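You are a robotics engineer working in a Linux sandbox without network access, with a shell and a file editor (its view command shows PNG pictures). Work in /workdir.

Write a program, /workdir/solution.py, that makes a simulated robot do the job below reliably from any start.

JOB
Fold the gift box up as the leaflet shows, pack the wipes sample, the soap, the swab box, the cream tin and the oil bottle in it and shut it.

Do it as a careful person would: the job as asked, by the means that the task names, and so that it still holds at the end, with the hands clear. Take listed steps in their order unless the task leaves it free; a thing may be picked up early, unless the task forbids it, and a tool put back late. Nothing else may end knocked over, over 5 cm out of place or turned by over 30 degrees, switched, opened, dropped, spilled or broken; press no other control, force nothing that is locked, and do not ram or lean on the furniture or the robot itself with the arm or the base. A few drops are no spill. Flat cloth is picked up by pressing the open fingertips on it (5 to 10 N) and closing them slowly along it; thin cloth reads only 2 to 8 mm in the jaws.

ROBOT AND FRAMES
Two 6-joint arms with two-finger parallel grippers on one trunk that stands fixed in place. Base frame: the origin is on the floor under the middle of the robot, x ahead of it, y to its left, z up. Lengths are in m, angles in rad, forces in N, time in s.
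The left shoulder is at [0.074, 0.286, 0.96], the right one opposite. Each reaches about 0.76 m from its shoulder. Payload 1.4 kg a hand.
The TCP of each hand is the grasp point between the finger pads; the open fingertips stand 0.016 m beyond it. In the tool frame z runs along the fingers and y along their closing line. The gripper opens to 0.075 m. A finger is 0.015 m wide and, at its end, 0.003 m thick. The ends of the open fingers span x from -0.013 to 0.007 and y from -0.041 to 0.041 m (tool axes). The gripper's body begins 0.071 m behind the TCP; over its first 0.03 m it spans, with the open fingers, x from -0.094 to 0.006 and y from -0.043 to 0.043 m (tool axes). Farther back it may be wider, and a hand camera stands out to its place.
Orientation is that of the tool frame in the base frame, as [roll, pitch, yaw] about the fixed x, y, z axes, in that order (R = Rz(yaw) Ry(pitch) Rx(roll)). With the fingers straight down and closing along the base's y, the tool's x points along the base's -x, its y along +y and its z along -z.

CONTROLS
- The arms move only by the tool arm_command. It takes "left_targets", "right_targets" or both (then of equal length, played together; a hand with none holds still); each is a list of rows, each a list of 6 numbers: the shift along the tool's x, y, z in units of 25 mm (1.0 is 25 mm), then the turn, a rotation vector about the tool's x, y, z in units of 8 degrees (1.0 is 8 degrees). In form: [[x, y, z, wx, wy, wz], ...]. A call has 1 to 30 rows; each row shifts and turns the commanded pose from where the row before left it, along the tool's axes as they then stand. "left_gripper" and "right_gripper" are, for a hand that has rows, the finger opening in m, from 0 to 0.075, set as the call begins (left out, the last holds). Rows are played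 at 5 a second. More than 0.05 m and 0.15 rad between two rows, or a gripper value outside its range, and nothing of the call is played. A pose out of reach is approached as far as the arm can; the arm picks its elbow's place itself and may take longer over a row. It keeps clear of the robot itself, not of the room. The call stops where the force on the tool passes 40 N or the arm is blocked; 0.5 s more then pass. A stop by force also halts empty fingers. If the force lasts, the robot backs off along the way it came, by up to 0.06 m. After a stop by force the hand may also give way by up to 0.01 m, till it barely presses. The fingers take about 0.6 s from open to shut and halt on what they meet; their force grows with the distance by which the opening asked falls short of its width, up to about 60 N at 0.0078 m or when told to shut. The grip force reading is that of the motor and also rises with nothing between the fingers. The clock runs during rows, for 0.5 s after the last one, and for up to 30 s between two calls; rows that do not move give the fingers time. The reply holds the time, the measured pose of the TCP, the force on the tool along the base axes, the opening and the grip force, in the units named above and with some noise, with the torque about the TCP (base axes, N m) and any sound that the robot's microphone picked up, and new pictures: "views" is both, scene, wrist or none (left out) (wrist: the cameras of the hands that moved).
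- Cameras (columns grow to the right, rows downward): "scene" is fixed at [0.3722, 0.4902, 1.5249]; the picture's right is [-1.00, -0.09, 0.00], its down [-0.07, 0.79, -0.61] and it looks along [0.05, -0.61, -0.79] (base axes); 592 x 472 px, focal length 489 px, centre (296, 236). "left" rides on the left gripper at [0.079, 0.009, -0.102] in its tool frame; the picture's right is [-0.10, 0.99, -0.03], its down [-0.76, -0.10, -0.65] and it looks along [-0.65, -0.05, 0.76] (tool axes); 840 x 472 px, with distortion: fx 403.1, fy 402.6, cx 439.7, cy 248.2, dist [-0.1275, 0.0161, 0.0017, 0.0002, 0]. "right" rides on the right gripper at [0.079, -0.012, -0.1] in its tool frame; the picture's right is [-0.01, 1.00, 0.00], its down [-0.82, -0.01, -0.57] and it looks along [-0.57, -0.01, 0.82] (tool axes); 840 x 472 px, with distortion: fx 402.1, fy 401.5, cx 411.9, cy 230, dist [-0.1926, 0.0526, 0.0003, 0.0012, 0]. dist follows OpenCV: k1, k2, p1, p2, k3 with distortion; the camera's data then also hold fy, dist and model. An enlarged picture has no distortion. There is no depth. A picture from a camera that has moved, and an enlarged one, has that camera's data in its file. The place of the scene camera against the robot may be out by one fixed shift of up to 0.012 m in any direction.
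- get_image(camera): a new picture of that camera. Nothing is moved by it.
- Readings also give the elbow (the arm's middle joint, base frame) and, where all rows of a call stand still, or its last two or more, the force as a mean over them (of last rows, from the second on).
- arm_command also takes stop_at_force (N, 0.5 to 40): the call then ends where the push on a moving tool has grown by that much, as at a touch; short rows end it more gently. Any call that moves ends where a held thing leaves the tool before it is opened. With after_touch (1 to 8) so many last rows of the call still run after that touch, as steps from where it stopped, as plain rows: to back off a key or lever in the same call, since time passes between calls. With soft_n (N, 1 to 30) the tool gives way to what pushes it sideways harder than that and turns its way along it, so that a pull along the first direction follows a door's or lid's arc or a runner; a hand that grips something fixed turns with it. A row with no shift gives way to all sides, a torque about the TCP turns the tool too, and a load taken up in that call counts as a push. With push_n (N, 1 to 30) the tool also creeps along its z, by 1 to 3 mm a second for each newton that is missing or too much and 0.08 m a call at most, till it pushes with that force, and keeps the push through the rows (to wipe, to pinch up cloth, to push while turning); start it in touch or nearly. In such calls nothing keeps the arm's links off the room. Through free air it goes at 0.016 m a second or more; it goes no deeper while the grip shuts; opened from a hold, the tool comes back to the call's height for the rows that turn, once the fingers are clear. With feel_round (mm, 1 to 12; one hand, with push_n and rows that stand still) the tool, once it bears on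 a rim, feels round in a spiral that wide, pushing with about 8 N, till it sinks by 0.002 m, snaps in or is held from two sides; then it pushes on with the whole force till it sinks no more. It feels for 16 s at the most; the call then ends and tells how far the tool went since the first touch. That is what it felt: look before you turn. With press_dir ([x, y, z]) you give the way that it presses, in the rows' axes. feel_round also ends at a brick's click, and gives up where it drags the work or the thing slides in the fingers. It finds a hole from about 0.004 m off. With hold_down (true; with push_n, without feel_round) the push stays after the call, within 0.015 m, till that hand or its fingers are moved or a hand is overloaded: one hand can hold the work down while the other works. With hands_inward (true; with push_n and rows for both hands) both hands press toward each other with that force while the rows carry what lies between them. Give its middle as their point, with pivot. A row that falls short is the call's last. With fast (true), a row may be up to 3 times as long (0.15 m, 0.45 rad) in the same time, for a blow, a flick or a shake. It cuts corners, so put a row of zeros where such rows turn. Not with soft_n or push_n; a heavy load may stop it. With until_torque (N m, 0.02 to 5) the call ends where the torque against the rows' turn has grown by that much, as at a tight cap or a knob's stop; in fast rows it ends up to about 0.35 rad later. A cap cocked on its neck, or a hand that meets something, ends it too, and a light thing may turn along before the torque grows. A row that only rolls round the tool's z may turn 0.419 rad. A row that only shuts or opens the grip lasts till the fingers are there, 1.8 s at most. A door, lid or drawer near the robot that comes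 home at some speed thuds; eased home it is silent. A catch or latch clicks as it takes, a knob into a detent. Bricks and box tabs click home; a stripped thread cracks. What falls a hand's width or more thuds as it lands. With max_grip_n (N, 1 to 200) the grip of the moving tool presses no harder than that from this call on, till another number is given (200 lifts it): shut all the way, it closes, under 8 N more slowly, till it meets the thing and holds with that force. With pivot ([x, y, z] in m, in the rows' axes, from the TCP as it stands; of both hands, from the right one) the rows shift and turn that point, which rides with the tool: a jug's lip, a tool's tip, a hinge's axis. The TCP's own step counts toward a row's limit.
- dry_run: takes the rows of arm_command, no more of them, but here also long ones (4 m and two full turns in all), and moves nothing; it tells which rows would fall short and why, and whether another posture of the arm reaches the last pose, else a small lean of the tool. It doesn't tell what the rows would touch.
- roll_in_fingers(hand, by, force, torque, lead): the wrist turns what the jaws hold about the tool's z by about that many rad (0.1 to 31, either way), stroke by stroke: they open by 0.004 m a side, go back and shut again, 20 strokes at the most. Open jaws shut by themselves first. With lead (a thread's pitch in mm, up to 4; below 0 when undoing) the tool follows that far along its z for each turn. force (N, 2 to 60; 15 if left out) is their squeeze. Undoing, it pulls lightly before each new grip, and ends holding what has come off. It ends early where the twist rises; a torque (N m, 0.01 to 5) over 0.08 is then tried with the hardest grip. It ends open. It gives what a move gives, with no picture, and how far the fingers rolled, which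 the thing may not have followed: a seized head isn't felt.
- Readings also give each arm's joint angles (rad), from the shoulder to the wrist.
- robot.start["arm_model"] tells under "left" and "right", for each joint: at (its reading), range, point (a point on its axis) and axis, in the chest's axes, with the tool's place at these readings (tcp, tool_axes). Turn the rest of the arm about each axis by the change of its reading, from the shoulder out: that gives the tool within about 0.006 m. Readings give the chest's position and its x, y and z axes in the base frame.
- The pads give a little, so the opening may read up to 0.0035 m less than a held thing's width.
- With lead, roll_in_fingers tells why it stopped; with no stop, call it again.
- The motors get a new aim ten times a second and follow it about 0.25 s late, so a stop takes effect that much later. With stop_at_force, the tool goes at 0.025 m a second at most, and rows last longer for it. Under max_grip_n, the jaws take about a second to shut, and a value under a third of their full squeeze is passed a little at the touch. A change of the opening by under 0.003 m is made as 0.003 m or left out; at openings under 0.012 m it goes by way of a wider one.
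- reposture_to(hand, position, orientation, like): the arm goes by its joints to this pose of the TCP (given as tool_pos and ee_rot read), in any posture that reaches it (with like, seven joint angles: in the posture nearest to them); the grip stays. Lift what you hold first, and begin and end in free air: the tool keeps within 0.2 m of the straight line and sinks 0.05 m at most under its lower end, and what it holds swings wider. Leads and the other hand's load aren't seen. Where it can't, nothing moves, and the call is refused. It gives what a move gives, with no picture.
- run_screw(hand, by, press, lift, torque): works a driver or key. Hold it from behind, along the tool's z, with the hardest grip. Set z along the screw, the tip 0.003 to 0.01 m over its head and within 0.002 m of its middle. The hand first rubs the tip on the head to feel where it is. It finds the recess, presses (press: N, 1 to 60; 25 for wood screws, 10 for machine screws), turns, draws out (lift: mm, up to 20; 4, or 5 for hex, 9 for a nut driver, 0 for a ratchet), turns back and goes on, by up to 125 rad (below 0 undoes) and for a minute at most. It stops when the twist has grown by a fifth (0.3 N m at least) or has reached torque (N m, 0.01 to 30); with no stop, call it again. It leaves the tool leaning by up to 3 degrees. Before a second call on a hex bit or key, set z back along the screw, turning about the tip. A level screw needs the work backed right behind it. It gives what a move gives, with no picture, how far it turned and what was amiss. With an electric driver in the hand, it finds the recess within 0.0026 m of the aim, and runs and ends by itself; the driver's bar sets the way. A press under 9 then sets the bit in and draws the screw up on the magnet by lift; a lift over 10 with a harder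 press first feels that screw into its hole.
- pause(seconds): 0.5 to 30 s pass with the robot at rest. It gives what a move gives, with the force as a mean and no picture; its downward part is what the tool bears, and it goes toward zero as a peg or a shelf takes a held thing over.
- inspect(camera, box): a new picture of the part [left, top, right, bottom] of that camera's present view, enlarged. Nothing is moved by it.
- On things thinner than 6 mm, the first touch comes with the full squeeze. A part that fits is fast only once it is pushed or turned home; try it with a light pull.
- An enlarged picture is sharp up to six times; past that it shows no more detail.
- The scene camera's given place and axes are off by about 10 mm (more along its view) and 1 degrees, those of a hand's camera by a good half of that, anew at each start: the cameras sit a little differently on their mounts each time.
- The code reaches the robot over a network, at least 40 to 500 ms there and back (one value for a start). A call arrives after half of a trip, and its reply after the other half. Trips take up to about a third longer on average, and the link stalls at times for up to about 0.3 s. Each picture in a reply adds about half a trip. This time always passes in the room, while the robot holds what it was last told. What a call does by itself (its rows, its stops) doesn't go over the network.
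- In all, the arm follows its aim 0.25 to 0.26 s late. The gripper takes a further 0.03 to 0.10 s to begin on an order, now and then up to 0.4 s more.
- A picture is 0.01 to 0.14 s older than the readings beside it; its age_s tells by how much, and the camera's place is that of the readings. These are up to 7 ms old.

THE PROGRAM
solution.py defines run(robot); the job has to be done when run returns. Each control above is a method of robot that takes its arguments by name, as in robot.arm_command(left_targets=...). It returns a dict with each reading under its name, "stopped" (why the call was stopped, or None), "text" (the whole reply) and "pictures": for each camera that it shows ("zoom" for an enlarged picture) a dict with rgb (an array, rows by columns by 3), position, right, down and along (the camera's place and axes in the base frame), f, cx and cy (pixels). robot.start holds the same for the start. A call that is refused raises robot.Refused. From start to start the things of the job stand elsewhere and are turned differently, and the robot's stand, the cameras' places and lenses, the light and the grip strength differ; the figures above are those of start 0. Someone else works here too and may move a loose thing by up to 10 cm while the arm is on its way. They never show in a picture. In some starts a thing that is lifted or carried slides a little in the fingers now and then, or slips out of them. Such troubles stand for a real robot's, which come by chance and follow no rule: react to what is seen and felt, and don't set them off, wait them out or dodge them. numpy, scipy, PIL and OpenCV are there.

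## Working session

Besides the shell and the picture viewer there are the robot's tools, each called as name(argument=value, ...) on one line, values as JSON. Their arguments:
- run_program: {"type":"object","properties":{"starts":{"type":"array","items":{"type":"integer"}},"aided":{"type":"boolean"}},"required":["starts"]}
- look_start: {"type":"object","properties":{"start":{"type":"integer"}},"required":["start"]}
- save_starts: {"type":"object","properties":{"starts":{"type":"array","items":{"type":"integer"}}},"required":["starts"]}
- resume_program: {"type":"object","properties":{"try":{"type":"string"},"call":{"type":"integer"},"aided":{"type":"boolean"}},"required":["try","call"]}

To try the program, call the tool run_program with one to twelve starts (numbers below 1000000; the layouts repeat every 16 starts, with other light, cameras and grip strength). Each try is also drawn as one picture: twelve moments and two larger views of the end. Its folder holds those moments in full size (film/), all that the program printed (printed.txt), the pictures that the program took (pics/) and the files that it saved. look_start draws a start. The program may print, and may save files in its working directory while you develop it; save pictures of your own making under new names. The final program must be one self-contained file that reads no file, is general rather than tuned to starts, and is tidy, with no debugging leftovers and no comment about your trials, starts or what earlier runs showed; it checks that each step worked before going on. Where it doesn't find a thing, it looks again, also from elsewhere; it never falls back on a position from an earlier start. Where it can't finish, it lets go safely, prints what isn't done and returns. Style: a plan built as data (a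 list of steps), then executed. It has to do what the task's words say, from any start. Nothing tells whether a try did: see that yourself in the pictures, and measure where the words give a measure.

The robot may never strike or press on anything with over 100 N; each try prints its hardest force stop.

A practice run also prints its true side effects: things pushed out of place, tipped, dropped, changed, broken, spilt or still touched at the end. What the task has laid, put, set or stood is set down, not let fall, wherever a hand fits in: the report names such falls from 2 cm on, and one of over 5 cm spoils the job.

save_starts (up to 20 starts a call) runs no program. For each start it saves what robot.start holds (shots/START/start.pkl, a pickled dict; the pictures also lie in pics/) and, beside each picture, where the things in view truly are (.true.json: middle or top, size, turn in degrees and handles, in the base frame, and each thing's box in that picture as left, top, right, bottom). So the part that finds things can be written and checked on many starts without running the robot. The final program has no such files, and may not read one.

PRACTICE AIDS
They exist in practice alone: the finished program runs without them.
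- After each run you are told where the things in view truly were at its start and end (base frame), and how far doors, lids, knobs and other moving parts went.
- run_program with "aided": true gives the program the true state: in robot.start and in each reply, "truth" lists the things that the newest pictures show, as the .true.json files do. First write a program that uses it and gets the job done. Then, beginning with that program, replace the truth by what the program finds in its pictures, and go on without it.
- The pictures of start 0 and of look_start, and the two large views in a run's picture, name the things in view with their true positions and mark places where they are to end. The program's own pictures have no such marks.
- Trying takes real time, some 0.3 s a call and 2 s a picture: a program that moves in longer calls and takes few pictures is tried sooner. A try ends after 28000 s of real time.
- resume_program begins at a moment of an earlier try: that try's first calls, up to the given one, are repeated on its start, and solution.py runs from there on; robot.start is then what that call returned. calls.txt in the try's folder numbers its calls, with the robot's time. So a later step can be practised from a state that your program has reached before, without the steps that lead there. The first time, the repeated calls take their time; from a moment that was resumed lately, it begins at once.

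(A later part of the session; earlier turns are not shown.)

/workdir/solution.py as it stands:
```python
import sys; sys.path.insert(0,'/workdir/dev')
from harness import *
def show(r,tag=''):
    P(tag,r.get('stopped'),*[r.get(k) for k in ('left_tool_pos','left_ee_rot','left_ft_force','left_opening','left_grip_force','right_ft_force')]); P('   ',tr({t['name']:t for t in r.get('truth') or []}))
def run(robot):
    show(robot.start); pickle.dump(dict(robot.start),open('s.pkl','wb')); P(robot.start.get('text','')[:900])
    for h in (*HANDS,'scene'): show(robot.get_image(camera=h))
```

resume_program(try="095_start130", call=239, aided=true)

```text
start 130: the program ran to its end; ended at 568 s after 3 calls; force stops 0; side effects: none; picture: runs/096_start130/film.png
truly, at the start (base frame, m): gift box middle [0.367, 0.252, 0.745], turned -23.0 degrees; wipes sample middle [0.339, 0.049, 0.755], turned -179.0 degrees; gift box inside top [0.368, 0.254, 0.747], turned -23.0 degrees; swab box middle [0.387, -0.071, 0.753], turned 21.0 degrees; cream tin middle [0.508, -0.006, 0.753], turned 115.0 degrees; oil bottle middle [0.303, -0.094, 0.753], turned 102.0 degrees; gift box back wall middle [0.401, 0.332, 0.745], turned to -0.0 degrees (shut 90.0, open 0.0); gift box front wall middle [0.333, 0.173, 0.745], turned to -0.1 degrees (shut 90.0, open 0.0); gift box left side middle [0.235, 0.309, 0.745], turned to -0.0 degrees (shut 90.0, open 0.0); gift box left back ear middle [0.269, 0.388, 0.745], turned to 0.0 degrees (shut 90.0, open 0.0); gift box lid middle [0.433, 0.407, 0.745], turned to 0.1 degrees (shut 90.0, open 0.0); gift box wall top middle [0.323, 0.149, 0.745], turned to 0.0 degrees (shut 90.0, open 0.0); gift box left front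 ear middle [0.2, 0.227, 0.745], turned to -0.0 degrees (shut 90.0, open 0.0); gift box inner wall middle [0.313, 0.125, 0.745], turned to 0.0 degrees (shut 90.0, open 0.0); gift box right side middle [0.5, 0.196, 0.745], turned to -0.0 degrees (shut 90.0, open 0.0); gift box left lid wing middle [0.311, 0.462, 0.745], turned to 0.0 degrees (shut 90.0, open 0.0)
truly, at the end (base frame, m): gift box middle [0.305, 0.255, 0.745], turned -89.0 degrees; wipes sample middle [0.437, 0.568, 0.755], turned -174.0 degrees; gift box inside top [0.306, 0.255, 0.747], turned -89.0 degrees; soap middle [0.25, -0.024, 0.754], turned 168.0 degrees; swab box middle [0.387, -0.071, 0.753], turned 21.0 degrees; cream tin middle [0.508, -0.006, 0.753], turned 115.0 degrees; oil bottle middle [0.303, -0.094, 0.753], turned 102.0 degrees; gift box left side middle [0.302, 0.395, 0.758], turned to 33.9 degrees (shut 90.0, open 0.0); gift box left back ear middle [0.388, 0.392, 0.763], turned to 14.4 degrees (shut 90.0, open 0.0); gift box left front ear middle [0.213, 0.393, 0.758], turned to 0.1 degrees (shut 90.0, open 0.0); gift box front wall middle [0.218, 0.253, 0.745], turned to 0.0 degrees (shut 90.0, open 0.0); gift box left lid wing middle [0.474, 0.391, 0.745], turned to 0.4 degrees (shut 90.0, open 0.0); gift box back wall middle [0.391, 0.256, 0.745], turned to -0.0 degrees (shut 90.0, open 0.0); gift box wall top middle [0.192, 0.253, 0.745], turned to 0.7 degrees (shut 90.0, open 0.0); gift box inner wall middle [0.167, 0.252, 0.746], turned to 1.1 degrees (shut 90.0, open 0.0); gift box lid middle [0.473, 0.257, 0.745], turned to 0.0 degrees (shut 90.0, open 0.0)
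truly, parts that move: gift box back wall turns from 90 (shut) to 0 (open) degrees: -0 at the start, -0.2 to 1 on the way, -0 at the end; gift box front wall turns from 90 (shut) to 0 (open) degrees: -0.1 at the start, -3.7 to 0.2 on the way, 0 at the end; gift box left side turns from 90 (shut) to 0 (open) degrees: -0 at the start, -0.1 to 62.8 on the way, 33.9 at the end; gift box left back ear turns from 90 (shut) to 0 (open) degrees: 0 at the start, 0 to 39.1 on the way, 14.4 at the end; gift box lid turns from 90 (shut) to 0 (open) degrees: 0.1 at the start, 0 to 0.1 on the way, 0 at the end; gift box wall top turns from 90 (shut) to 0 (open) degrees: 0 at the start, 0 to 0.8 on the way, 0.7 at the end; gift box left front ear turns from 90 (shut) to 0 (open) degrees: -0 at the start, -0 to 0.2 on the way, 0.1 at the end; gift box inner wall turns from 90 (shut) to 0 (open) degrees: 0 at the start, 0 to 1.8 on the way, 1.1 at the end
```

resume_program(try="095_start130", call=240, aided=true)

```text
start 130: the program ran to its end; ended at 569 s after 3 calls; force stops 1, the hardest at 40 N; side effects: gift left side is still touched; picture: runs/097_start130/film.png
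truly, at the start (base frame, m): gift box middle [0.367, 0.252, 0.745], turned -23.0 degrees; wipes sample middle [0.339, 0.049, 0.755], turned -179.0 degrees; gift box inside top [0.368, 0.254, 0.747], turned -23.0 degrees; swab box middle [0.387, -0.071, 0.753], turned 21.0 degrees; cream tin middle [0.508, -0.006, 0.753], turned 115.0 degrees; oil bottle middle [0.303, -0.094, 0.753], turned 102.0 degrees; gift box back wall middle [0.401, 0.332, 0.745], turned to -0.0 degrees (shut 90.0, open 0.0); gift box front wall middle [0.333, 0.173, 0.745], turned to -0.1 degrees (shut 90.0, open 0.0); gift box left side middle [0.235, 0.309, 0.745], turned to -0.0 degrees (shut 90.0, open 0.0); gift box left back ear middle [0.269, 0.388, 0.745], turned to 0.0 degrees (shut 90.0, open 0.0); gift box lid middle [0.433, 0.407, 0.745], turned to 0.1 degrees (shut 90.0, open 0.0); gift box wall top middle [0.323, 0.149, 0.745], turned to 0.0 degrees (shut 90.0, open 0.0); gift box left front ear middle [0.2, 0.227, 0.745], turned to -0.0 degrees (shut 90.0, open 0.0); gift box inner wall middle [0.313, 0.125, 0.745], turned to 0.0 degrees (shut 90.0, open 0.0); gift box right side middle [0.5, 0.196, 0.745], turned to -0.0 degrees (shut 90.0, open 0.0); gift box left lid wing middle [0.311, 0.462, 0.745], turned to 0.0 degrees (shut 90.0, open 0.0)
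truly, at the end (base frame, m): gift box middle [0.306, 0.257, 0.745], turned -88.0 degrees; wipes sample middle [0.437, 0.568, 0.755], turned -174.0 degrees; gift box inside top [0.308, 0.258, 0.747], turned -88.0 degrees; soap middle [0.25, -0.024, 0.754], turned 168.0 degrees; swab box middle [0.387, -0.071, 0.753], turned 21.0 degrees; cream tin middle [0.508, -0.006, 0.753], turned 115.0 degrees; oil bottle middle [0.303, -0.094, 0.753], turned 102.0 degrees; gift box left side middle [0.303, 0.386, 0.767], turned to 72.4 degrees (shut 90.0, open 0.0); gift box left back ear middle [0.388, 0.382, 0.768], turned to 14.4 degrees (shut 90.0, open 0.0); gift box left front ear middle [0.214, 0.383, 0.767], turned to 0.1 degrees (shut 90.0, open 0.0); gift box front wall middle [0.22, 0.255, 0.745], turned to 0.1 degrees (shut 90.0, open 0.0); gift box back wall middle [0.393, 0.26, 0.745], turned to -0.0 degrees (shut 90.0, open 0.0); gift box left lid wing middle [0.474, 0.396, 0.745], turned to 0.4 degrees (shut 90.0, open 0.0); gift box wall top middle [0.194, 0.254, 0.745], turned to 0.7 degrees (shut 90.0, open 0.0); gift box inner wall middle [0.169, 0.254, 0.746], turned to 1.1 degrees (shut 90.0, open 0.0); gift box lid middle [0.475, 0.262, 0.745], turned to 0.0 degrees (shut 90.0, open 0.0)
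truly, parts that move: gift box back wall turns from 90 (shut) to 0 (open) degrees: -0 at the start, -0 to -0 on the way, -0 at the end; gift box front wall turns from 90 (shut) to 0 (open) degrees: -0.1 at the start, -0.1 to 0.1 on the way, 0.1 at the end; gift box left side turns from 90 (shut) to 0 (open) degrees: -0 at the start, -0 to 72.4 on the way, 72.4 at the end; gift box left back ear turns from 90 (shut) to 0 (open) degrees: 0 at the start, 0 to 14.4 on the way, 14.4 at the end; gift box lid turns from 90 (shut) to 0 (open) degrees: 0.1 at the start, 0 to 0.1 on the way, 0 at the end; gift box wall top turns from 90 (shut) to 0 (open) degrees: 0 at the start, 0 to 0.7 on the way, 0.7 at the end; gift box left front ear turns from 90 (shut) to 0 (open) degrees: -0 at the start, -0 to 0.1 on the way, 0.1 at the end; gift box inner wall turns from 90 (shut) to 0 (open) degrees: 0 at the start, 0 to 1.1 on the way, 1.1 at the end
```

```bash
cd /workdir && head -c 2500 runs/096_start130/out.txt; echo ......; head -c 2500 runs/097_start130/out.txt; ls runs/096_start130/pics runs/097_start130/pics
```

```text
 None [0.3011, 0.4072, 0.7672] [-2.885, 0.025, -3.131] [0.0, 0.3, 1.0] 0.0397 0.1 [1.4, 0.2, -0.2]
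    box [305 255 745] -89 ls=34 lbe=14
clock: 566.7
left_tool_pos: [0.3011, 0.4072, 0.7672]
left_ee_rot: [-2.885, 0.025, -3.131]
left_ft_force: [0.0, 0.3, 1.0]
left_torque: [0.01, 0.0, -0.02]
left_opening: 0.0397
left_grip_force: 0.1
left_joint angles: [-0.49, 0.532, 0.0, 2.101, 0.607, 1.332, -0.496]
left_elbow: [0.1961, 0.372, 1.1879]
right_tool_pos: [0.185, -0.5162, 0.9993]
right_ee_rot: [-3.14, -0.004, 2.098]
right_ft_force: [1.4, 0.2, -0.2]
right_torque: [-0.03, -0.03, 0.0]
right_opening: 0.0751
right_grip_force: 0.0
right_joint angles: [-1.045, 0.086, 0.0, 1.66, 1.4, 1.573, -0.002]
right_elbow: [0.0809, -0.337, 1.2231]
left joints allow a turn about the tool's z of: [1.571, -2.618]
chest position: [-0.0001, -0.0001, 0.96]
chest axes: [[1.0, 0.0, 0.0], [0.0, 1.0, 0.0], [0.0, 0.0, 1.0]]
 None None None None None None None
    box [305 255 745] -89 ls=34 lbe=14
 None None None None None None None
    box [305 255 745] -89 ls=34 lbe=14
 None None None None None None None
    box [305 255 745] -89 ls=34 lbe=14
......
 stopped in row 4 (left hand): the force on the tool passed its limit at 40 N (the readings are from after the stop); the commanded pose is now the measured one [0.3021, 0.3953, 0.7814] [-2.838, 0.025, -3.119] [0.7, 1.4, 12.6] 0.002 57.3 [1.7, -0.2, 0.1]
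    box [306 257 745] -88 ls=72 lbe=14
clock: 568.0
left_tool_pos: [0.3021, 0.3953, 0.7814]
left_ee_rot: [-2.838, 0.025, -3.119]
left_ft_force: [0.7, 1.4, 12.6]
left_torque: [-0.18, -0.16, 0.01]
left_opening: 0.002
left_grip_force: 57.3
left_joint angles: [-0.478, 0.497, 0.0, 2.094, 0.665, 1.288, -0.476]
left_elbow: [0.1891, 0.367, 1.1919]
right_tool_pos: [0.185, -0.5162, 0.9993]
right_ee_rot: [-3.14, -0.002, 2.098]
right_ft_force: [1.7, -0.2, 0.1]
right_torque: [-0.03, -0.03, 0.0]
right_opening: 0.0751
right_grip_force: 0.0
right_joint angles: [-1.045, 0.086, 0.0, 1.66, 1.398, 1.573, -0.002]
right_elbow: [0.0809, -0.337, 1.2231]
left joints allow a turn about the tool's z of: [1.571, -2.618]
chest position: [-0.0002, -0.0002, 0.96]
chest axes: [[1.0, 0.0, 0.0001], [0.0, 1.0, 0.0001], [-0.0001, -0.0001, 1.0]]
stops so far: 1, the hardest at 40 N
stopped in row 4 (left hand): the force on the tool passed its limit at 40 N (the
 None None None None None None None
    box [306 257 745] -88 ls=72 lbe=14
 None None None None None None None
    box [306 257 745] -88 ls=72 lbe=14
 None None None None None None None
    box [306 257 745] -88 ls=72 lbe=14
runs/096_start130/pics:
283_left.json
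283_left.png
284_right.json
284_right.png
285_scene.json
285_scene.png

runs/097_start130/pics:
285_left.json
285_left.png
286_right.json
286_right.png
287_scene.json
287_scene.png
```

```bash
cd /workdir && cp dev/sol.py solution.py && md5sum solution.py
```

```text
eea3a148378ebb36ac539cf1674f6092  solution.py
```

run_program(starts=[136,137,138,139,140,141,142,143])

```text
start 136: the program ran to its end; ended at 2196 s after 933 calls; force stops 0; side effects: none; picture: runs/098_start136/film.png
truly, at the start (base frame, m): gift box middle [0.485, 0.191, 0.739], turned 108.0 degrees; wipes sample middle [0.638, -0.014, 0.749], turned 174.0 degrees; gift box inside top [0.484, 0.19, 0.741], turned 108.0 degrees; soap middle [0.504, -0.229, 0.748], turned 45.0 degrees; swab box middle [0.553, -0.115, 0.747], turned 104.0 degrees; cream tin middle [0.461, -0.123, 0.747], turned -162.0 degrees; oil bottle middle [0.354, -0.14, 0.747], turned 111.0 degrees; gift box lid middle [0.325, 0.139, 0.739], turned to 0.1 degrees (shut 90.0, open 0.0); gift box lid flap middle [0.252, 0.116, 0.739], turned to -0.0 degrees (shut 90.0, open 0.0); gift box back wall middle [0.403, 0.164, 0.739], turned to -0.0 degrees (shut 90.0, open 0.0); gift box left lid wing middle [0.363, 0.011, 0.739], turned to 0.0 degrees (shut 90.0, open 0.0); gift box right lid wing middle [0.282, 0.266, 0.739], turned to 0.0 degrees (shut 90.0, open 0.0); gift box left back ear middle [0.447, 0.027, 0.739], turned to 0.0 degrees (shut 90.0, open 0.0); gift box right back ear middle [0.359, 0.301, 0.739], turned to 0.0 degrees (shut 90.0, open 0.0); gift box left side middle [0.529, 0.053, 0.739], turned to -0.0 degrees (shut 90.0, open 0.0); gift box right side middle [0.441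, 0.328, 0.739], turned to -0.0 degrees (shut 90.0, open 0.0)
truly, at the end (base frame, m): gift box middle [0.403, -0.011, 0.739], turned -1.0 degrees; tub nozzle middle [0.41, 0.501, 0.751], turned -54.0 degrees; tub nozzle middle [0.541, 0.492, 0.751], turned -32.0 degrees
truly, parts that move: gift box lid turns from 90 (shut) to 0 (open) degrees: 0.1 at the start, -0.7 to 95.8 on the way, 95.8 at the end; gift box lid flap turns from 90 (shut) to 0 (open) degrees: -0 at the start, -0 to 124.3 on the way, 83.8 at the end; gift box back wall turns from 90 (shut) to 0 (open) degrees: -0 at the start, -0.7 to 90.7 on the way, 87.4 at the end; gift box left lid wing turns from 90 (shut) to 0 (open) degrees: 0 at the start, 0 to 157.1 on the way, 93 at the end; gift box right lid wing turns from 90 (shut) to 0 (open) degrees: 0 at the start, 0 to 155.1 on the way, 92.2 at the end; gift box left back ear turns from 90 (shut) to 0 (open) degrees: 0 at the start, -0.4 to 157.8 on the way, 89.4 at the end; gift box right back ear turns from 90 (shut) to 0 (open) degrees: 0 at the start, -0.6 to 157 on the way, 89.4 at the end; gift box left side turns from 90 (shut) to 0 (open) degrees: -0 at the start, -0 to 131.6 on the way, 89.8 at the end
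right side: bend an ear up
right side: lever it up by that ear
right side: stand it up
left side: bend an ear up
left side: lever it up by that ear
left side: stand it up
left side's crease: press it home
right side's crease: press it home
right back ear: turn it in
right front ear: turn it in
left back ear: turn it in
left front ear: turn it in
front wall: start its fold
front wall: push it up
front wall: bend its top over
front wall: tuck the inner wall in
flap: start the fold of the back wall, which lifts the lid off the table
flap: fold it in
left wing: start its fold
left wing: crease it
right wing: start its fold
right wing: crease it
back wall: push it up
wipes sample: pack it
soap: pack it
swab box: pack it
cream tin: pack it
oil bottle: pack it
lid: shut it with the wings and the flap inside
The box is folded, packed and shut.

start 137: the program ran to its end; ended at 2608 s after 1101 calls; force stops 0; side effects: none; picture: runs/098_start137/film.png
truly, at the start (base frame, m): gift box middle [0.232, 0.374, 0.732], turned 117.0 degrees; wipes sample middle [0.474, 0.247, 0.742], turned 104.0 degrees; gift box inside top [0.23, 0.373, 0.734], turned 117.0 degrees; soap middle [0.296, -0.032, 0.741], turned -51.0 degrees; swab box middle [0.433, 0.181, 0.74], turned 135.0 degrees; cream tin middle [0.188, 0.14, 0.74], turned -153.0 degrees; oil bottle middle [0.333, 0.145, 0.74], turned 121.0 degrees; gift box front wall middle [0.309, 0.413, 0.732], turned to -0.1 degrees (shut 90.0, open 0.0); gift box wall top middle [0.332, 0.425, 0.732], turned to 0.0 degrees (shut 90.0, open 0.0); gift box inner wall middle [0.355, 0.436, 0.732], turned to 0.0 degrees (shut 90.0, open 0.0); gift box left front ear middle [0.377, 0.286, 0.732], turned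 to -0.0 degrees (shut 90.0, open 0.0); gift box left side middle [0.297, 0.245, 0.732], turned to -0.0 degrees (shut 90.0, open 0.0); gift box back wall middle [0.154, 0.335, 0.732], turned to -0.0 degrees (shut 90.0, open 0.0); gift box leaflet middle [0.601, 0.424, 0.863], turned -58.0 degrees; gift box left back ear middle [0.22, 0.206, 0.732], turned to 0.0 degrees (shut 90.0, open 0.0)
truly, at the end (base frame, m): gift box middle [0.437, 0.056, 0.732], turned 148.0 degrees; gift box inside top [0.436, 0.055, 0.734], turned 148.0 degrees; tub nozzle middle [-0.018, 0.58, 0.744], turned -53.0 degrees
truly, parts that move: gift box front wall turns from 90 (shut) to 0 (open) degrees: -0.1 at the start, -3.2 to 90.6 on the way, 89.3 at the end; gift box wall top turns from 90 (shut) to 0 (open) degrees: 0 at the start, 0 to 98 on the way, 88.1 at the end; gift box inner wall turns from 90 (shut) to 0 (open) degrees: 0 at the start, 0 to 107.8 on the way, 91 at the end; gift box left front ear turns from 90 (shut) to 0 (open) degrees: -0 at the start, -0 to 154 on the way, 89.6 at the end; gift box left side turns from 90 (shut) to 0 (open) degrees: -0 at the start, -0 to 132 on the way, 89.8 at the end; gift box back wall turns from 90 (shut) to 0 (open) degrees: -0 at the start, -3.6 to 90.7 on the way, 87.5 at the end; gift box left back ear turns from 90 (shut) to 0 (open) degrees: 0 at the start, -0.5 to 155.8 on the way, 89.5 at the end; gift box right side turns from 90 (shut) to 0 (open) degrees: -0 at the start, -0.1 to 132.7 on the way, 89.8 at the end
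left side: bend an ear up
left side: lever it up by that ear
left side: stand it up
right side: bend an ear up
right side: lever it up by that ear
right side: stand it up
right side's crease: press it home
left side's crease: press it home
left back ear: turn it in
left front ear: turn it in
right back ear: turn it in
right front ear: turn it in
front wall: start its fold
front wall: push it up
front wall: bend its top over
front wall: tuck the inner wall in
flap: start the fold of the back wall, which lifts the lid off the table
flap: fold it in
right wing: start its fold
right wing: crease it
left wing: start its fold
left wing: crease it
back wall: push it up
wipes sample: pack it
soap: pack it
swab box: pack it
cream tin: pack it
oil bottle: pack it
  trouble: the oil bottle is not where it was
lid: shut it with the wings and the flap inside
The box is folded, packed and shut.

start 138: the program ran to its end; ended at 1921 s after 832 calls; force stops 0; side effects: none; picture: runs/098_start138/film.png
truly, at the start (base frame, m): gift box middle [0.395, 0.064, 0.743], turned -47.0 degrees; wipes sample middle [0.275, -0.168, 0.752], turned 165.0 degrees; gift box inside top [0.396, 0.066, 0.744], turned -47.0 degrees; soap middle [0.34, -0.23, 0.751], turned -90.0 degrees; swab box middle [0.426, -0.256, 0.75], turned -140.0 degrees; cream tin middle [0.249, -0.23, 0.75], turned -76.0 degrees; oil bottle middle [0.51, -0.246, 0.75], turned -93.0 degrees; gift box wall top middle [0.313, -0.012, 0.743], turned to 0.0 degrees (shut 90.0, open 0.0); gift box inner wall middle [0.294, -0.03, 0.743], turned to 0.0 degrees (shut 90.0, open 0.0); gift box front wall middle [0.332, 0.005, 0.743], turned to -0.1 degrees (shut 90.0, open 0.0); gift box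 left front ear middle [0.232, 0.109, 0.743], turned to -0.0 degrees (shut 90.0, open 0.0); gift box left side middle [0.297, 0.17, 0.743], turned to -0.0 degrees (shut 90.0, open 0.0); gift box right front ear middle [0.428, -0.102, 0.743], turned to -0.0 degrees (shut 90.0, open 0.0); gift box back wall middle [0.459, 0.124, 0.743], turned to -0.0 degrees (shut 90.0, open 0.0); gift box right side middle [0.493, -0.041, 0.743], turned to -0.0 degrees (shut 90.0, open 0.0); gift box left back ear middle [0.36, 0.228, 0.743], turned to 0.0 degrees (shut 90.0, open 0.0)
truly, at the end (base frame, m): gift box middle [0.328, -0.024, 0.743], turned -28.0 degrees; tub nozzle middle [0.49, 0.411, 0.754], turned -94.0 degrees
truly, parts that move: gift box wall top turns from 90 (shut) to 0 (open) degrees: 0 at the start, 0 to 97.8 on the way, 87.3 at the end; gift box inner wall turns from 90 (shut) to 0 (open) degrees: 0 at the start, 0 to 111.2 on the way, 91.8 at the end; gift box front wall turns from 90 (shut) to 0 (open) degrees: -0.1 at the start, -4 to 90.6 on the way, 89.3 at the end; gift box left front ear turns from 90 (shut) to 0 (open) degrees: -0 at the start, -0.9 to 151.2 on the way, 89.6 at the end; gift box left side turns from 90 (shut) to 0 (open) degrees: -0 at the start, -0.1 to 131.9 on the way, 89.8 at the end; gift box right front ear turns from 90 (shut) to 0 (open) degrees: -0 at the start, -0 to 154.8 on the way, 89.6 at the end; gift box back wall turns from 90 (shut) to 0 (open) degrees: -0 at the start, -3.6 to 90.7 on the way, 87.4 at the end; gift box right side turns from 90 (shut) to 0 (open) degrees: -0 at the start, -0 to 132.6 on the way, 89.6 at the end
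right side: bend an ear up
  trouble: a pose is out of reach
right side: bend an ear up
right side: lever it up by that ear
  trouble: a pose is out of reach
right side: stand it up
left side: bend an ear up
left side: lever it up by that ear
left side: stand it up
left side's crease: press it home
right side's crease: press it home
right back ear: turn it in
right front ear: turn it in
left back ear: turn it in
left front ear: turn it in
front wall: start its fold
front wall: push it up
front wall: bend its top over
front wall: tuck the inner wall in
flap: start the fold of the back wall, which lifts the lid off the table
flap: fold it in
left wing: start its fold
left wing: crease it
right wing: start its fold
right wing: crease it
back wall: push it up
wipes sample: pack it
soap: pack it
swab box: pack it
cream tin: pack it
oil bottle: pack it
lid: shut it with the wings and the flap inside
The box is folded, packed and shut.

start 139: the program ran to its end; ended at 2078 s after 890 calls; force stops 0; side effects: none; picture: runs/098_start139/film.png
truly, at the start (base frame, m): gift box middle [0.465, 0.118, 0.733], turned 4.0 degrees; wipes sample middle [0.37, -0.156, 0.742], turned -147.0 degrees; gift box inside top [0.465, 0.12, 0.734], turned 4.0 degrees; soap middle [0.539, -0.197, 0.741], turned 61.0 degrees; swab box middle [0.269, -0.135, 0.74], turned -178.0 degrees; cream tin middle [0.5, -0.087, 0.74], turned 157.0 degrees; oil bottle middle [0.271, 0.061, 0.74], turned -46.0 degrees; gift box left side middle [0.322, 0.107, 0.733], turned to -0.0 degrees (shut 90.0, open 0.0); gift box left front ear middle [0.329, 0.018, 0.733], turned to -0.0 degrees (shut 90.0, open 0.0); gift box inner wall middle [0.476, -0.02, 0.733], turned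 to 0.0 degrees (shut 90.0, open 0.0); gift box left back ear middle [0.315, 0.193, 0.733], turned to 0.0 degrees (shut 90.0, open 0.0); gift box wall top middle [0.474, 0.006, 0.733], turned to 0.0 degrees (shut 90.0, open 0.0); gift box front wall middle [0.472, 0.031, 0.733], turned to -0.1 degrees (shut 90.0, open 0.0); gift box left lid wing middle [0.319, 0.278, 0.733], turned to 0.0 degrees (shut 90.0, open 0.0); gift box back wall middle [0.459, 0.204, 0.733], turned to -0.0 degrees (shut 90.0, open 0.0); gift box lid middle [0.452, 0.286, 0.733], turned to 0.1 degrees (shut 90.0, open 0.0)
truly, at the end (base frame, m): gift box middle [0.33, 0.034, 0.733], turned -13.0 degrees; tub nozzle middle [0.412, 0.508, 0.744], turned -115.0 degrees
truly, parts that move: gift box left side turns from 90 (shut) to 0 (open) degrees: -0 at the start, -0.1 to 132.3 on the way, 89.8 at the end; gift box left front ear turns from 90 (shut) to 0 (open) degrees: -0 at the start, -0 to 152.7 on the way, 89.6 at the end; gift box inner wall turns from 90 (shut) to 0 (open) degrees: 0 at the start, 0 to 111.1 on the way, 90.9 at the end; gift box left back ear turns from 90 (shut) to 0 (open) degrees: 0 at the start, -1.7 to 155.4 on the way, 89.4 at the end; gift box wall top turns from 90 (shut) to 0 (open) degrees: 0 at the start, 0 to 98.7 on the way, 88.2 at the end; gift box front wall turns from 90 (shut) to 0 (open) degrees: -0.1 at the start, -3.6 to 91.7 on the way, 89.3 at the end; gift box left lid wing turns from 90 (shut) to 0 (open) degrees: 0 at the start, 0 to 158.6 on the way, 93.8 at the end; gift box back wall turns from 90 (shut) to 0 (open) degrees: -0 at the start, -0.3 to 90.7 on the way, 87.4 at the end
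right side: bend an ear up
right side: lever it up by that ear
right side: stand it up
left side: bend an ear up
left side: lever it up by that ear
left side: stand it up
left side's crease: press it home
right side's crease: press it home
right back ear: turn it in
right front ear: turn it in
left back ear: turn it in
left front ear: turn it in
front wall: start its fold
front wall: push it up
front wall: bend its top over
front wall: tuck the inner wall in
flap: start the fold of the back wall, which lifts the lid off the table
flap: fold it in
left wing: start its fold
left wing: crease it
right wing: start its fold
right wing: crease it
back wall: push it up
wipes sample: pack it
soap: pack it
swab box: pack it
cream tin: pack it
oil bottle: pack it
lid: shut it with the wings and the flap inside
The box is folded, packed and shut.

start 140: the program ran to its end; ended at 2406 s after 876 calls; force stops 0; side effects: none; picture: runs/098_start140/film.png
truly, at the start (base frame, m): gift box middle [0.418, 0.302, 0.741], turned -73.0 degrees; wipes sample middle [0.454, -0.078, 0.75], turned 75.0 degrees; gift box inside top [0.42, 0.302, 0.742], turned -73.0 degrees; soap middle [0.464, 0.017, 0.749], turned 16.0 degrees; swab box middle [0.276, -0.136, 0.748], turned -108.0 degrees; cream tin middle [0.353, -0.214, 0.748], turned -71.0 degrees; oil bottle middle [0.36, 0.036, 0.748], turned 110.0 degrees; gift box inner wall middle [0.286, 0.26, 0.741], turned to 0.0 degrees (shut 90.0, open 0.0); gift box wall top middle [0.31, 0.268, 0.741], turned to 0.0 degrees (shut 90.0, open 0.0); gift box front wall middle [0.335, 0.276, 0.741], turned to -0.1 degrees (shut 90.0, open 0.0); gift box right front ear middle [0.376, 0.138, 0.741], turned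 to -0.0 degrees (shut 90.0, open 0.0); gift box right side middle [0.461, 0.164, 0.741], turned to -0.0 degrees (shut 90.0, open 0.0); gift box left front ear middle [0.29, 0.412, 0.741], turned to -0.0 degrees (shut 90.0, open 0.0); gift box back wall middle [0.501, 0.328, 0.741], turned to -0.0 degrees (shut 90.0, open 0.0); gift box left side middle [0.375, 0.439, 0.741], turned to -0.0 degrees (shut 90.0, open 0.0); gift box right back ear middle [0.543, 0.19, 0.741], turned to 0.0 degrees (shut 90.0, open 0.0)
truly, at the end (base frame, m): gift box inside top [0.356, 0.171, 0.742], turned -160.0 degrees; tub nozzle middle [0.361, 0.538, 0.752], turned -65.0 degrees; gift box wall top middle [0.334, 0.23, 0.786], turned to 88.2 degrees (shut 90.0, open 0.0); gift box front wall middle [0.333, 0.233, 0.764], turned to 89.3 degrees (shut 90.0, open 0.0); gift box lid flap middle [0.337, 0.222, 0.761], turned to 83.8 degrees (shut 90.0, open 0.0); tub nozzle middle [0.49, 0.632, 0.752], turned -62.0 degrees; gift box lid middle [0.358, 0.166, 0.783], turned to 95.8 degrees (shut 90.0, open 0.0); gift box right side middle [0.241, 0.131, 0.764], turned to 89.8 degrees (shut 90.0, open 0.0); gift box right lid wing middle [0.249, 0.128, 0.766], turned to 94.9 degrees (shut 90.0, open 0.0)
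truly, parts that move: gift box inner wall turns from 90 (shut) to 0 (open) degrees: 0 at the start, 0 to 108.5 on the way, 90.9 at the end; gift box wall top turns from 90 (shut) to 0 (open) degrees: 0 at the start, 0 to 98.8 on the way, 88.2 at the end; gift box front wall turns from 90 (shut) to 0 (open) degrees: -0.1 at the start, -0.1 to 90.6 on the way, 89.3 at the end; gift box right front ear turns from 90 (shut) to 0 (open) degrees: -0 at the start, -1.1 to 154 on the way, 89.6 at the end; gift box right side turns from 90 (shut) to 0 (open) degrees: -0 at the start, -0.1 to 132.2 on the way, 89.8 at the end; gift box left front ear turns from 90 (shut) to 0 (open) degrees: -0 at the start, -0.5 to 152.5 on the way, 89.6 at the end; gift box back wall turns from 90 (shut) to 0 (open) degrees: -0 at the start, -4.1 to 90.7 on the way, 87.4 at the end; gift box left side turns from 90 (shut) to 0 (open) degrees: -0 at the start, -0 to 132.2 on the way, 90.5 at the end
right side: bend an ear up
right side: lever it up by that ear
right side: stand it up
left side: bend an ear up
left side: lever it up by that ear
left side: stand it up
left side's crease: press it home
right side's crease: press it home
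right back ear: turn it in
right front ear: turn it in
left back ear: turn it in
left front ear: turn it in
front wall: start its fold
front wall: push it up
front wall: bend its top over
front wall: tuck the inner wall in
flap: start the fold of the back wall, which lifts the lid off the table
flap: fold it in
left wing: start its fold
left wing: crease it
right wing: start its fold
right wing: crease it
back wall: push it up
wipes sample: pack it
soap: pack it
swab box: pack it
cream tin: pack it
oil bottle: pack it
lid: shut it with the wings and the flap inside
The box is folded, packed and shut.

start 141: the program crashed; ended at 2869 s after 1023 calls; force stops 0; side effects: none; picture: runs/098_start141/film.png
truly, at the start (base frame, m): gift box middle [0.291, 0.201, 0.739], turned 73.0 degrees; wipes sample middle [0.411, -0.113, 0.748], turned -112.0 degrees; gift box inside top [0.289, 0.201, 0.74], turned 73.0 degrees; soap middle [0.268, -0.093, 0.747], turned -177.0 degrees; swab box middle [0.544, 0.1, 0.746], turned 82.0 degrees; cream tin middle [0.328, -0.17, 0.746], turned 130.0 degrees; oil bottle middle [0.565, -0.001, 0.746], turned -36.0 degrees; gift box front wall middle [0.373, 0.175, 0.739], turned to -0.1 degrees (shut 90.0, open 0.0); gift box wall top middle [0.398, 0.167, 0.739], turned to 0.0 degrees (shut 90.0, open 0.0); gift box left side middle [0.248, 0.063, 0.739], turned to -0.0 degrees (shut 90.0, open 0.0); gift box left front ear middle [0.333, 0.037, 0.739], turned to -0.0 degrees (shut 90.0, open 0.0); gift box back wall middle [0.208, 0.227, 0.739], turned to -0.0 degrees (shut 90.0, open 0.0); gift box inner wall middle [0.422, 0.16, 0.739], turned to 0.0 degrees (shut 90.0, open 0.0); gift box left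 back ear middle [0.166, 0.089, 0.739], turned to 0.0 degrees (shut 90.0, open 0.0); gift box right side middle [0.333, 0.339, 0.739], turned to -0.0 degrees (shut 90.0, open 0.0); gift box lid middle [0.13, 0.251, 0.739], turned to 0.1 degrees (shut 90.0, open 0.0)
truly, at the end (base frame, m): gift box middle [0.398, 0.151, 0.739], turned -147.0 degrees; wipes sample middle [0.462, 0.192, 0.751], turned -56.0 degrees; gift box inside top [0.399, 0.15, 0.74], turned -147.0 degrees; soap middle [0.392, 0.172, 0.75], turned 35.0 degrees; swab box middle [0.416, 0.129, 0.749], turned -146.0 degrees; cream tin middle [0.346, 0.09, 0.749], turned 164.0 degrees; oil bottle middle [0.332, 0.135, 0.749], turned -148.0 degrees; gift box right lid wing middle [0.341, 0.026, 0.83], turned to 92.7 degrees (shut 90.0, open 0.0); gift box lid middle [0.448, 0.075, 0.829], turned to 50.6 degrees (shut 90.0, open 0.0); gift box lid flap middle [0.437, 0.091, 0.899], turned to 45.1 degrees (shut 90.0, open 0.0); gift box right back ear middle [0.351, 0.047, 0.761], turned to 88.3 degrees (shut 90.0, open 0.0); gift box back wall middle [0.442, 0.084, 0.754], turned to 44.3 degrees (shut 90.0, open 0.0); gift box wall top middle [0.364, 0.203, 0.784], turned to 88.5 degrees (shut 90.0, open 0.0); gift box front wall middle [0.362, 0.205, 0.761], turned to 89.3 degrees (shut 90.0, open 0.0); gift box inner wall middle [0.366, 0.199, 0.762], turned to 90.6 degrees (shut 90.0, open 0.0); gift box left side middle [0.499, 0.218, 0.761], turned to 89.8 degrees (shut 90.0, open 0.0)
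truly, parts that move: gift box front wall turns from 90 (shut) to 0 (open) degrees: -0.1 at the start, -6.5 to 89.9 on the way, 89.3 at the end; gift box wall top turns from 90 (shut) to 0 (open) degrees: 0 at the start, 0 to 97.9 on the way, 88.5 at the end; gift box left side turns from 90 (shut) to 0 (open) degrees: -0 at the start, -0.1 to 132.2 on the way, 89.8 at the end; gift box left front ear turns from 90 (shut) to 0 (open) degrees: -0 at the start, -0 to 154.5 on the way, 89.6 at the end; gift box back wall turns from 90 (shut) to 0 (open) degrees: -0 at the start, -0.3 to 90.7 on the way, 44.3 at the end; gift box inner wall turns from 90 (shut) to 0 (open) degrees: 0 at the start, 0 to 108.3 on the way, 90.6 at the end; gift box left back ear turns from 90 (shut) to 0 (open) degrees: 0 at the start, -0.8 to 155.2 on the way, 89.6 at the end; gift box right side turns from 90 (shut) to 0 (open) degrees: -0 at the start, -0.1 to 132.3 on the way, 89.3 at the end
ar up
left side: bend an ear up
left side: lever it up by that ear
left side: stand it up
left side's crease: press it home
right side's crease: press it home
right back ear: turn it in
right front ear: turn it in
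left back ear: turn it in
left front ear: turn it in
front wall: start its fold
front wall: push it up
front wall: bend its top over
front wall: bend its top over
front wall: tuck the inner wall in
flap: start the fold of the back wall, which lifts the lid off the table
flap: fold it in
left wing: start its fold
left wing: crease it
right wing: start its fold
right wing: crease it
back wall: push it up
wipes sample: pack it
soap: pack it
swab box: pack it
cream tin: pack it
oil bottle: pack it
lid: shut it with the wings and the flap inside
lid: shut it with the wings and the flap inside
Traceback (most recent call last):
  File "solution.py", line 2443, in run
    execute(job, plan)
    ~~~~~~~^^^^^^^^^^^
  File "solution.py", line 2432, in execute
    job.attempt(step)
    ~~~~~~~~~~~^^^^^^
  File "solution.py", line 2283, in attempt
    step.do(self)
    ~~~~~~~^^^^^^
  File "solution.py", line 2310, in do
    job.work_on_box(job.prepare(self.ways), self.leaves)
                    ~~~~~~~~~~~^^^^^^^^^^^
  File "solution.py", line 2202, in prepare
    self.shift_box(lambda frames: self.best_ways(ways, frames, relief)[0] - self.least_leeway, relief)
    ~~~~~~~~~~~~~~^^^^^^^^^^^^^^^^^^^^^^^^^^^^^^^^^^^^^^^^^^^^^^^^^^^^^^^^^^^^^^^^^^^^^^^^^^^^^^^^^^^^
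  File "solution.py", line 2189, in shift_box
    moves, way = self.slide_for(leeway, relief)
                 ~~~~~~~~~~~~~~^^^^^^^^^^^^^^^^
  File "solution.py", line 2116, in slide_for
    costs, before = cheapest_ways(usable, np.array([grip.func is slide_box for grip in grips]), toll)
                    ~~~~~~~~~~~~~^^^^^^^^^^^^^^^^^^^^^^^^^^^^^^^^^^^^^^^^^^^^^^^^^^^^^^^^^^^^^^^^^^^^
  File "solution.py", line 2016, in cheapest_ways
    both = usable & np.roll(usable, step, (1, 2, 3)) & (turning | (step[2] == 0))[:, None, None, None]
                                                        ~~~~~~~~^~~~~~~~~~~~~~~~
TypeError: ufunc 'bitwise_or' not supported for the input types, and the inputs could not be safely coerced to any supported types according to the casting rule ''safe''

start 142: the program ran to its end; ended at 2440 s after 975 calls; force stops 0; side effects: none; picture: runs/098_start142/film.png
truly, at the start (base frame, m): gift box middle [0.397, 0.2, 0.742], turned 14.0 degrees; wipes sample middle [0.423, -0.127, 0.752], turned -44.0 degrees; gift box inside top [0.397, 0.202, 0.744], turned 14.0 degrees; soap middle [0.52, -0.026, 0.751], turned -124.0 degrees; swab box middle [0.303, -0.174, 0.75], turned 9.0 degrees; cream tin middle [0.265, -0.075, 0.75], turned -137.0 degrees; oil bottle middle [0.384, -0.035, 0.75], turned -158.0 degrees; gift box left side middle [0.258, 0.164, 0.742], turned to -0.0 degrees (shut 90.0, open 0.0); gift box left front ear middle [0.28, 0.078, 0.742], turned to -0.0 degrees (shut 90.0, open 0.0); gift box left back ear middle [0.237, 0.248, 0.742], turned to 0.0 degrees (shut 90.0, open 0.0); gift box front wall middle [0.419, 0.116, 0.742], turned to -0.1 degrees (shut 90.0, open 0.0); gift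 box wall top middle [0.425, 0.091, 0.742], turned to 0.0 degrees (shut 90.0, open 0.0); gift box back wall middle [0.376, 0.284, 0.742], turned to -0.0 degrees (shut 90.0, open 0.0); gift box inner wall middle [0.432, 0.067, 0.742], turned to 0.0 degrees (shut 90.0, open 0.0); gift box left lid wing middle [0.225, 0.332, 0.742], turned to 0.0 degrees (shut 90.0, open 0.0); gift box lid middle [0.355, 0.363, 0.742], turned to 0.1 degrees (shut 90.0, open 0.0)
truly, at the end (base frame, m): gift box middle [0.318, 0.095, 0.742], turned -9.0 degrees; tub nozzle middle [0.291, 0.521, 0.754], turned -67.0 degrees; wipes roll middle [0.285, 0.689, 0.782], turned -141.0 degrees; wipes roll middle [0.355, 0.626, 0.782], turned -48.0 degrees; tub nozzle middle [0.397, 0.543, 0.754], turned -110.0 degrees; tub nozzle middle [0.488, 0.542, 0.754], turned -32.0 degrees; wipes roll middle [0.535, 0.653, 0.782], turned -102.0 degrees
truly, parts that move: gift box left side turns from 90 (shut) to 0 (open) degrees: -0 at the start, -0.1 to 132.3 on the way, 89.1 at the end; gift box left front ear turns from 90 (shut) to 0 (open) degrees: -0 at the start, -0 to 153.4 on the way, 89.6 at the end; gift box left back ear turns from 90 (shut) to 0 (open) degrees: 0 at the start, -0.8 to 154.3 on the way, 89.5 at the end; gift box front wall turns from 90 (shut) to 0 (open) degrees: -0.1 at the start, -3.9 to 90.6 on the way, 89.3 at the end; gift box wall top turns from 90 (shut) to 0 (open) degrees: 0 at the start, 0 to 97.9 on the way, 87.3 at the end; gift box back wall turns from 90 (shut) to 0 (open) degrees: -0 at the start, -0.3 to 90.7 on the way, 87.4 at the end; gift box inner wall turns from 90 (shut) to 0 (open) degrees: 0 at the start, 0 to 111.2 on the way, 91.8 at the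 end; gift box left lid wing turns from 90 (shut) to 0 (open) degrees: 0 at the start, 0 to 160.9 on the way, 94.8 at the end
right side: bend an ear up
right side: lever it up by that ear
right side: stand it up
left side: bend an ear up
left side: lever it up by that ear
left side: stand it up
left side's crease: press it home
right side's crease: press it home
right back ear: turn it in
right front ear: turn it in
left back ear: turn it in
left front ear: turn it in
front wall: start its fold
front wall: push it up
front wall: bend its top over
front wall: tuck the inner wall in
flap: start the fold of the back wall, which lifts the lid off the table
flap: fold it in
left wing: start its fold
left wing: crease it
right wing: start its fold
right wing: crease it
back wall: push it up
wipes sample: pack it
  trouble: the wipes sample is not where it was
wipes sample: pack it
soap: pack it
swab box: pack it
cream tin: pack it
oil bottle: pack it
lid: shut it with the wings and the flap inside
The box is folded, packed and shut.

start 143: the program ran to its end; ended at 2306 s after 1000 calls; force stops 0; side effects: none; picture: runs/098_start143/film.png
truly, at the start (base frame, m): gift box middle [0.504, 0.162, 0.741], turned -27.0 degrees; wipes sample middle [0.599, -0.13, 0.751], turned 57.0 degrees; gift box inside top [0.505, 0.163, 0.743], turned -27.0 degrees; soap middle [0.446, -0.121, 0.75], turned 105.0 degrees; swab box middle [0.428, -0.211, 0.749], turned 97.0 degrees; cream tin middle [0.283, -0.092, 0.749], turned -160.0 degrees; oil bottle middle [0.389, -0.02, 0.749], turned 103.0 degrees; gift box left front ear middle [0.335, 0.147, 0.741], turned to -0.0 degrees (shut 90.0, open 0.0); gift box left side middle [0.375, 0.227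, 0.741], turned to -0.0 degrees (shut 90.0, open 0.0); gift box wall top middle [0.453, 0.061, 0.741], turned to 0.0 degrees (shut 90.0, open 0.0); gift box inner wall middle [0.441, 0.039, 0.741], turned to 0.0 degrees (shut 90.0, open 0.0); gift box front wall middle [0.465, 0.084, 0.741], turned to -0.1 degrees (shut 90.0, open 0.0); gift box left back ear middle [0.414, 0.304, 0.741], turned to 0.0 degrees (shut 90.0, open 0.0); gift box right front ear middle [0.592, 0.017, 0.741], turned to -0.0 degrees (shut 90.0, open 0.0); gift box back wall middle [0.543, 0.239, 0.741], turned to -0.0 degrees (shut 90.0, open 0.0); gift box left lid wing middle [0.462, 0.375, 0.741], turned to 0.0 degrees (shut 90.0, open 0.0)
truly, at the end (base frame, m): gift box middle [0.406, -0.02, 0.741], turned 27.0 degrees; tub nozzle middle [0.452, 0.49, 0.753], turned -100.0 degrees
truly, parts that move: gift box left front ear turns from 90 (shut) to 0 (open) degrees: -0 at the start, -0.5 to 152.5 on the way, 89.6 at the end; gift box left side turns from 90 (shut) to 0 (open) degrees: -0 at the start, -0.1 to 132.1 on the way, 89.8 at the end; gift box wall top turns from 90 (shut) to 0 (open) degrees: 0 at the start, 0 to 97.3 on the way, 87.1 at the end; gift box inner wall turns from 90 (shut) to 0 (open) degrees: 0 at the start, 0 to 111 on the way, 92 at the end; gift box front wall turns from 90 (shut) to 0 (open) degrees: -0.1 at the start, -0.1 to 90.6 on the way, 89.3 at the end; gift box left back ear turns from 90 (shut) to 0 (open) degrees: 0 at the start, 0 to 156.5 on the way, 89.6 at the end; gift box right front ear turns from 90 (shut) to 0 (open) degrees: -0 at the start, -1 to 151.1 on the way, 89.6 at the end; gift box back wall turns from 90 (shut) to 0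 (open) degrees: -0 at the start, -3.7 to 90.7 on the way, 87.5 at the end
right side: bend an ear up
right side: lever it up by that ear
right side: stand it up
left side: bend an ear up
left side: lever it up by that ear
left side: stand it up
left side's crease: press it home
right side's crease: press it home
right back ear: turn it in
right front ear: turn it in
left back ear: turn it in
left front ear: turn it in
front wall: start its fold
front wall: push it up
front wall: bend its top over
front wall: tuck the inner wall in
flap: start the fold of the back wall, which lifts the lid off the table
flap: fold it in
left wing: start its fold
left wing: crease it
right wing: start its fold
right wing: crease it
back wall: push it up
wipes sample: pack it
soap: pack it
swab box: pack it
cream tin: pack it
oil bottle: pack it
lid: shut it with the wings and the flap inside
The box is folded, packed and shut.
```

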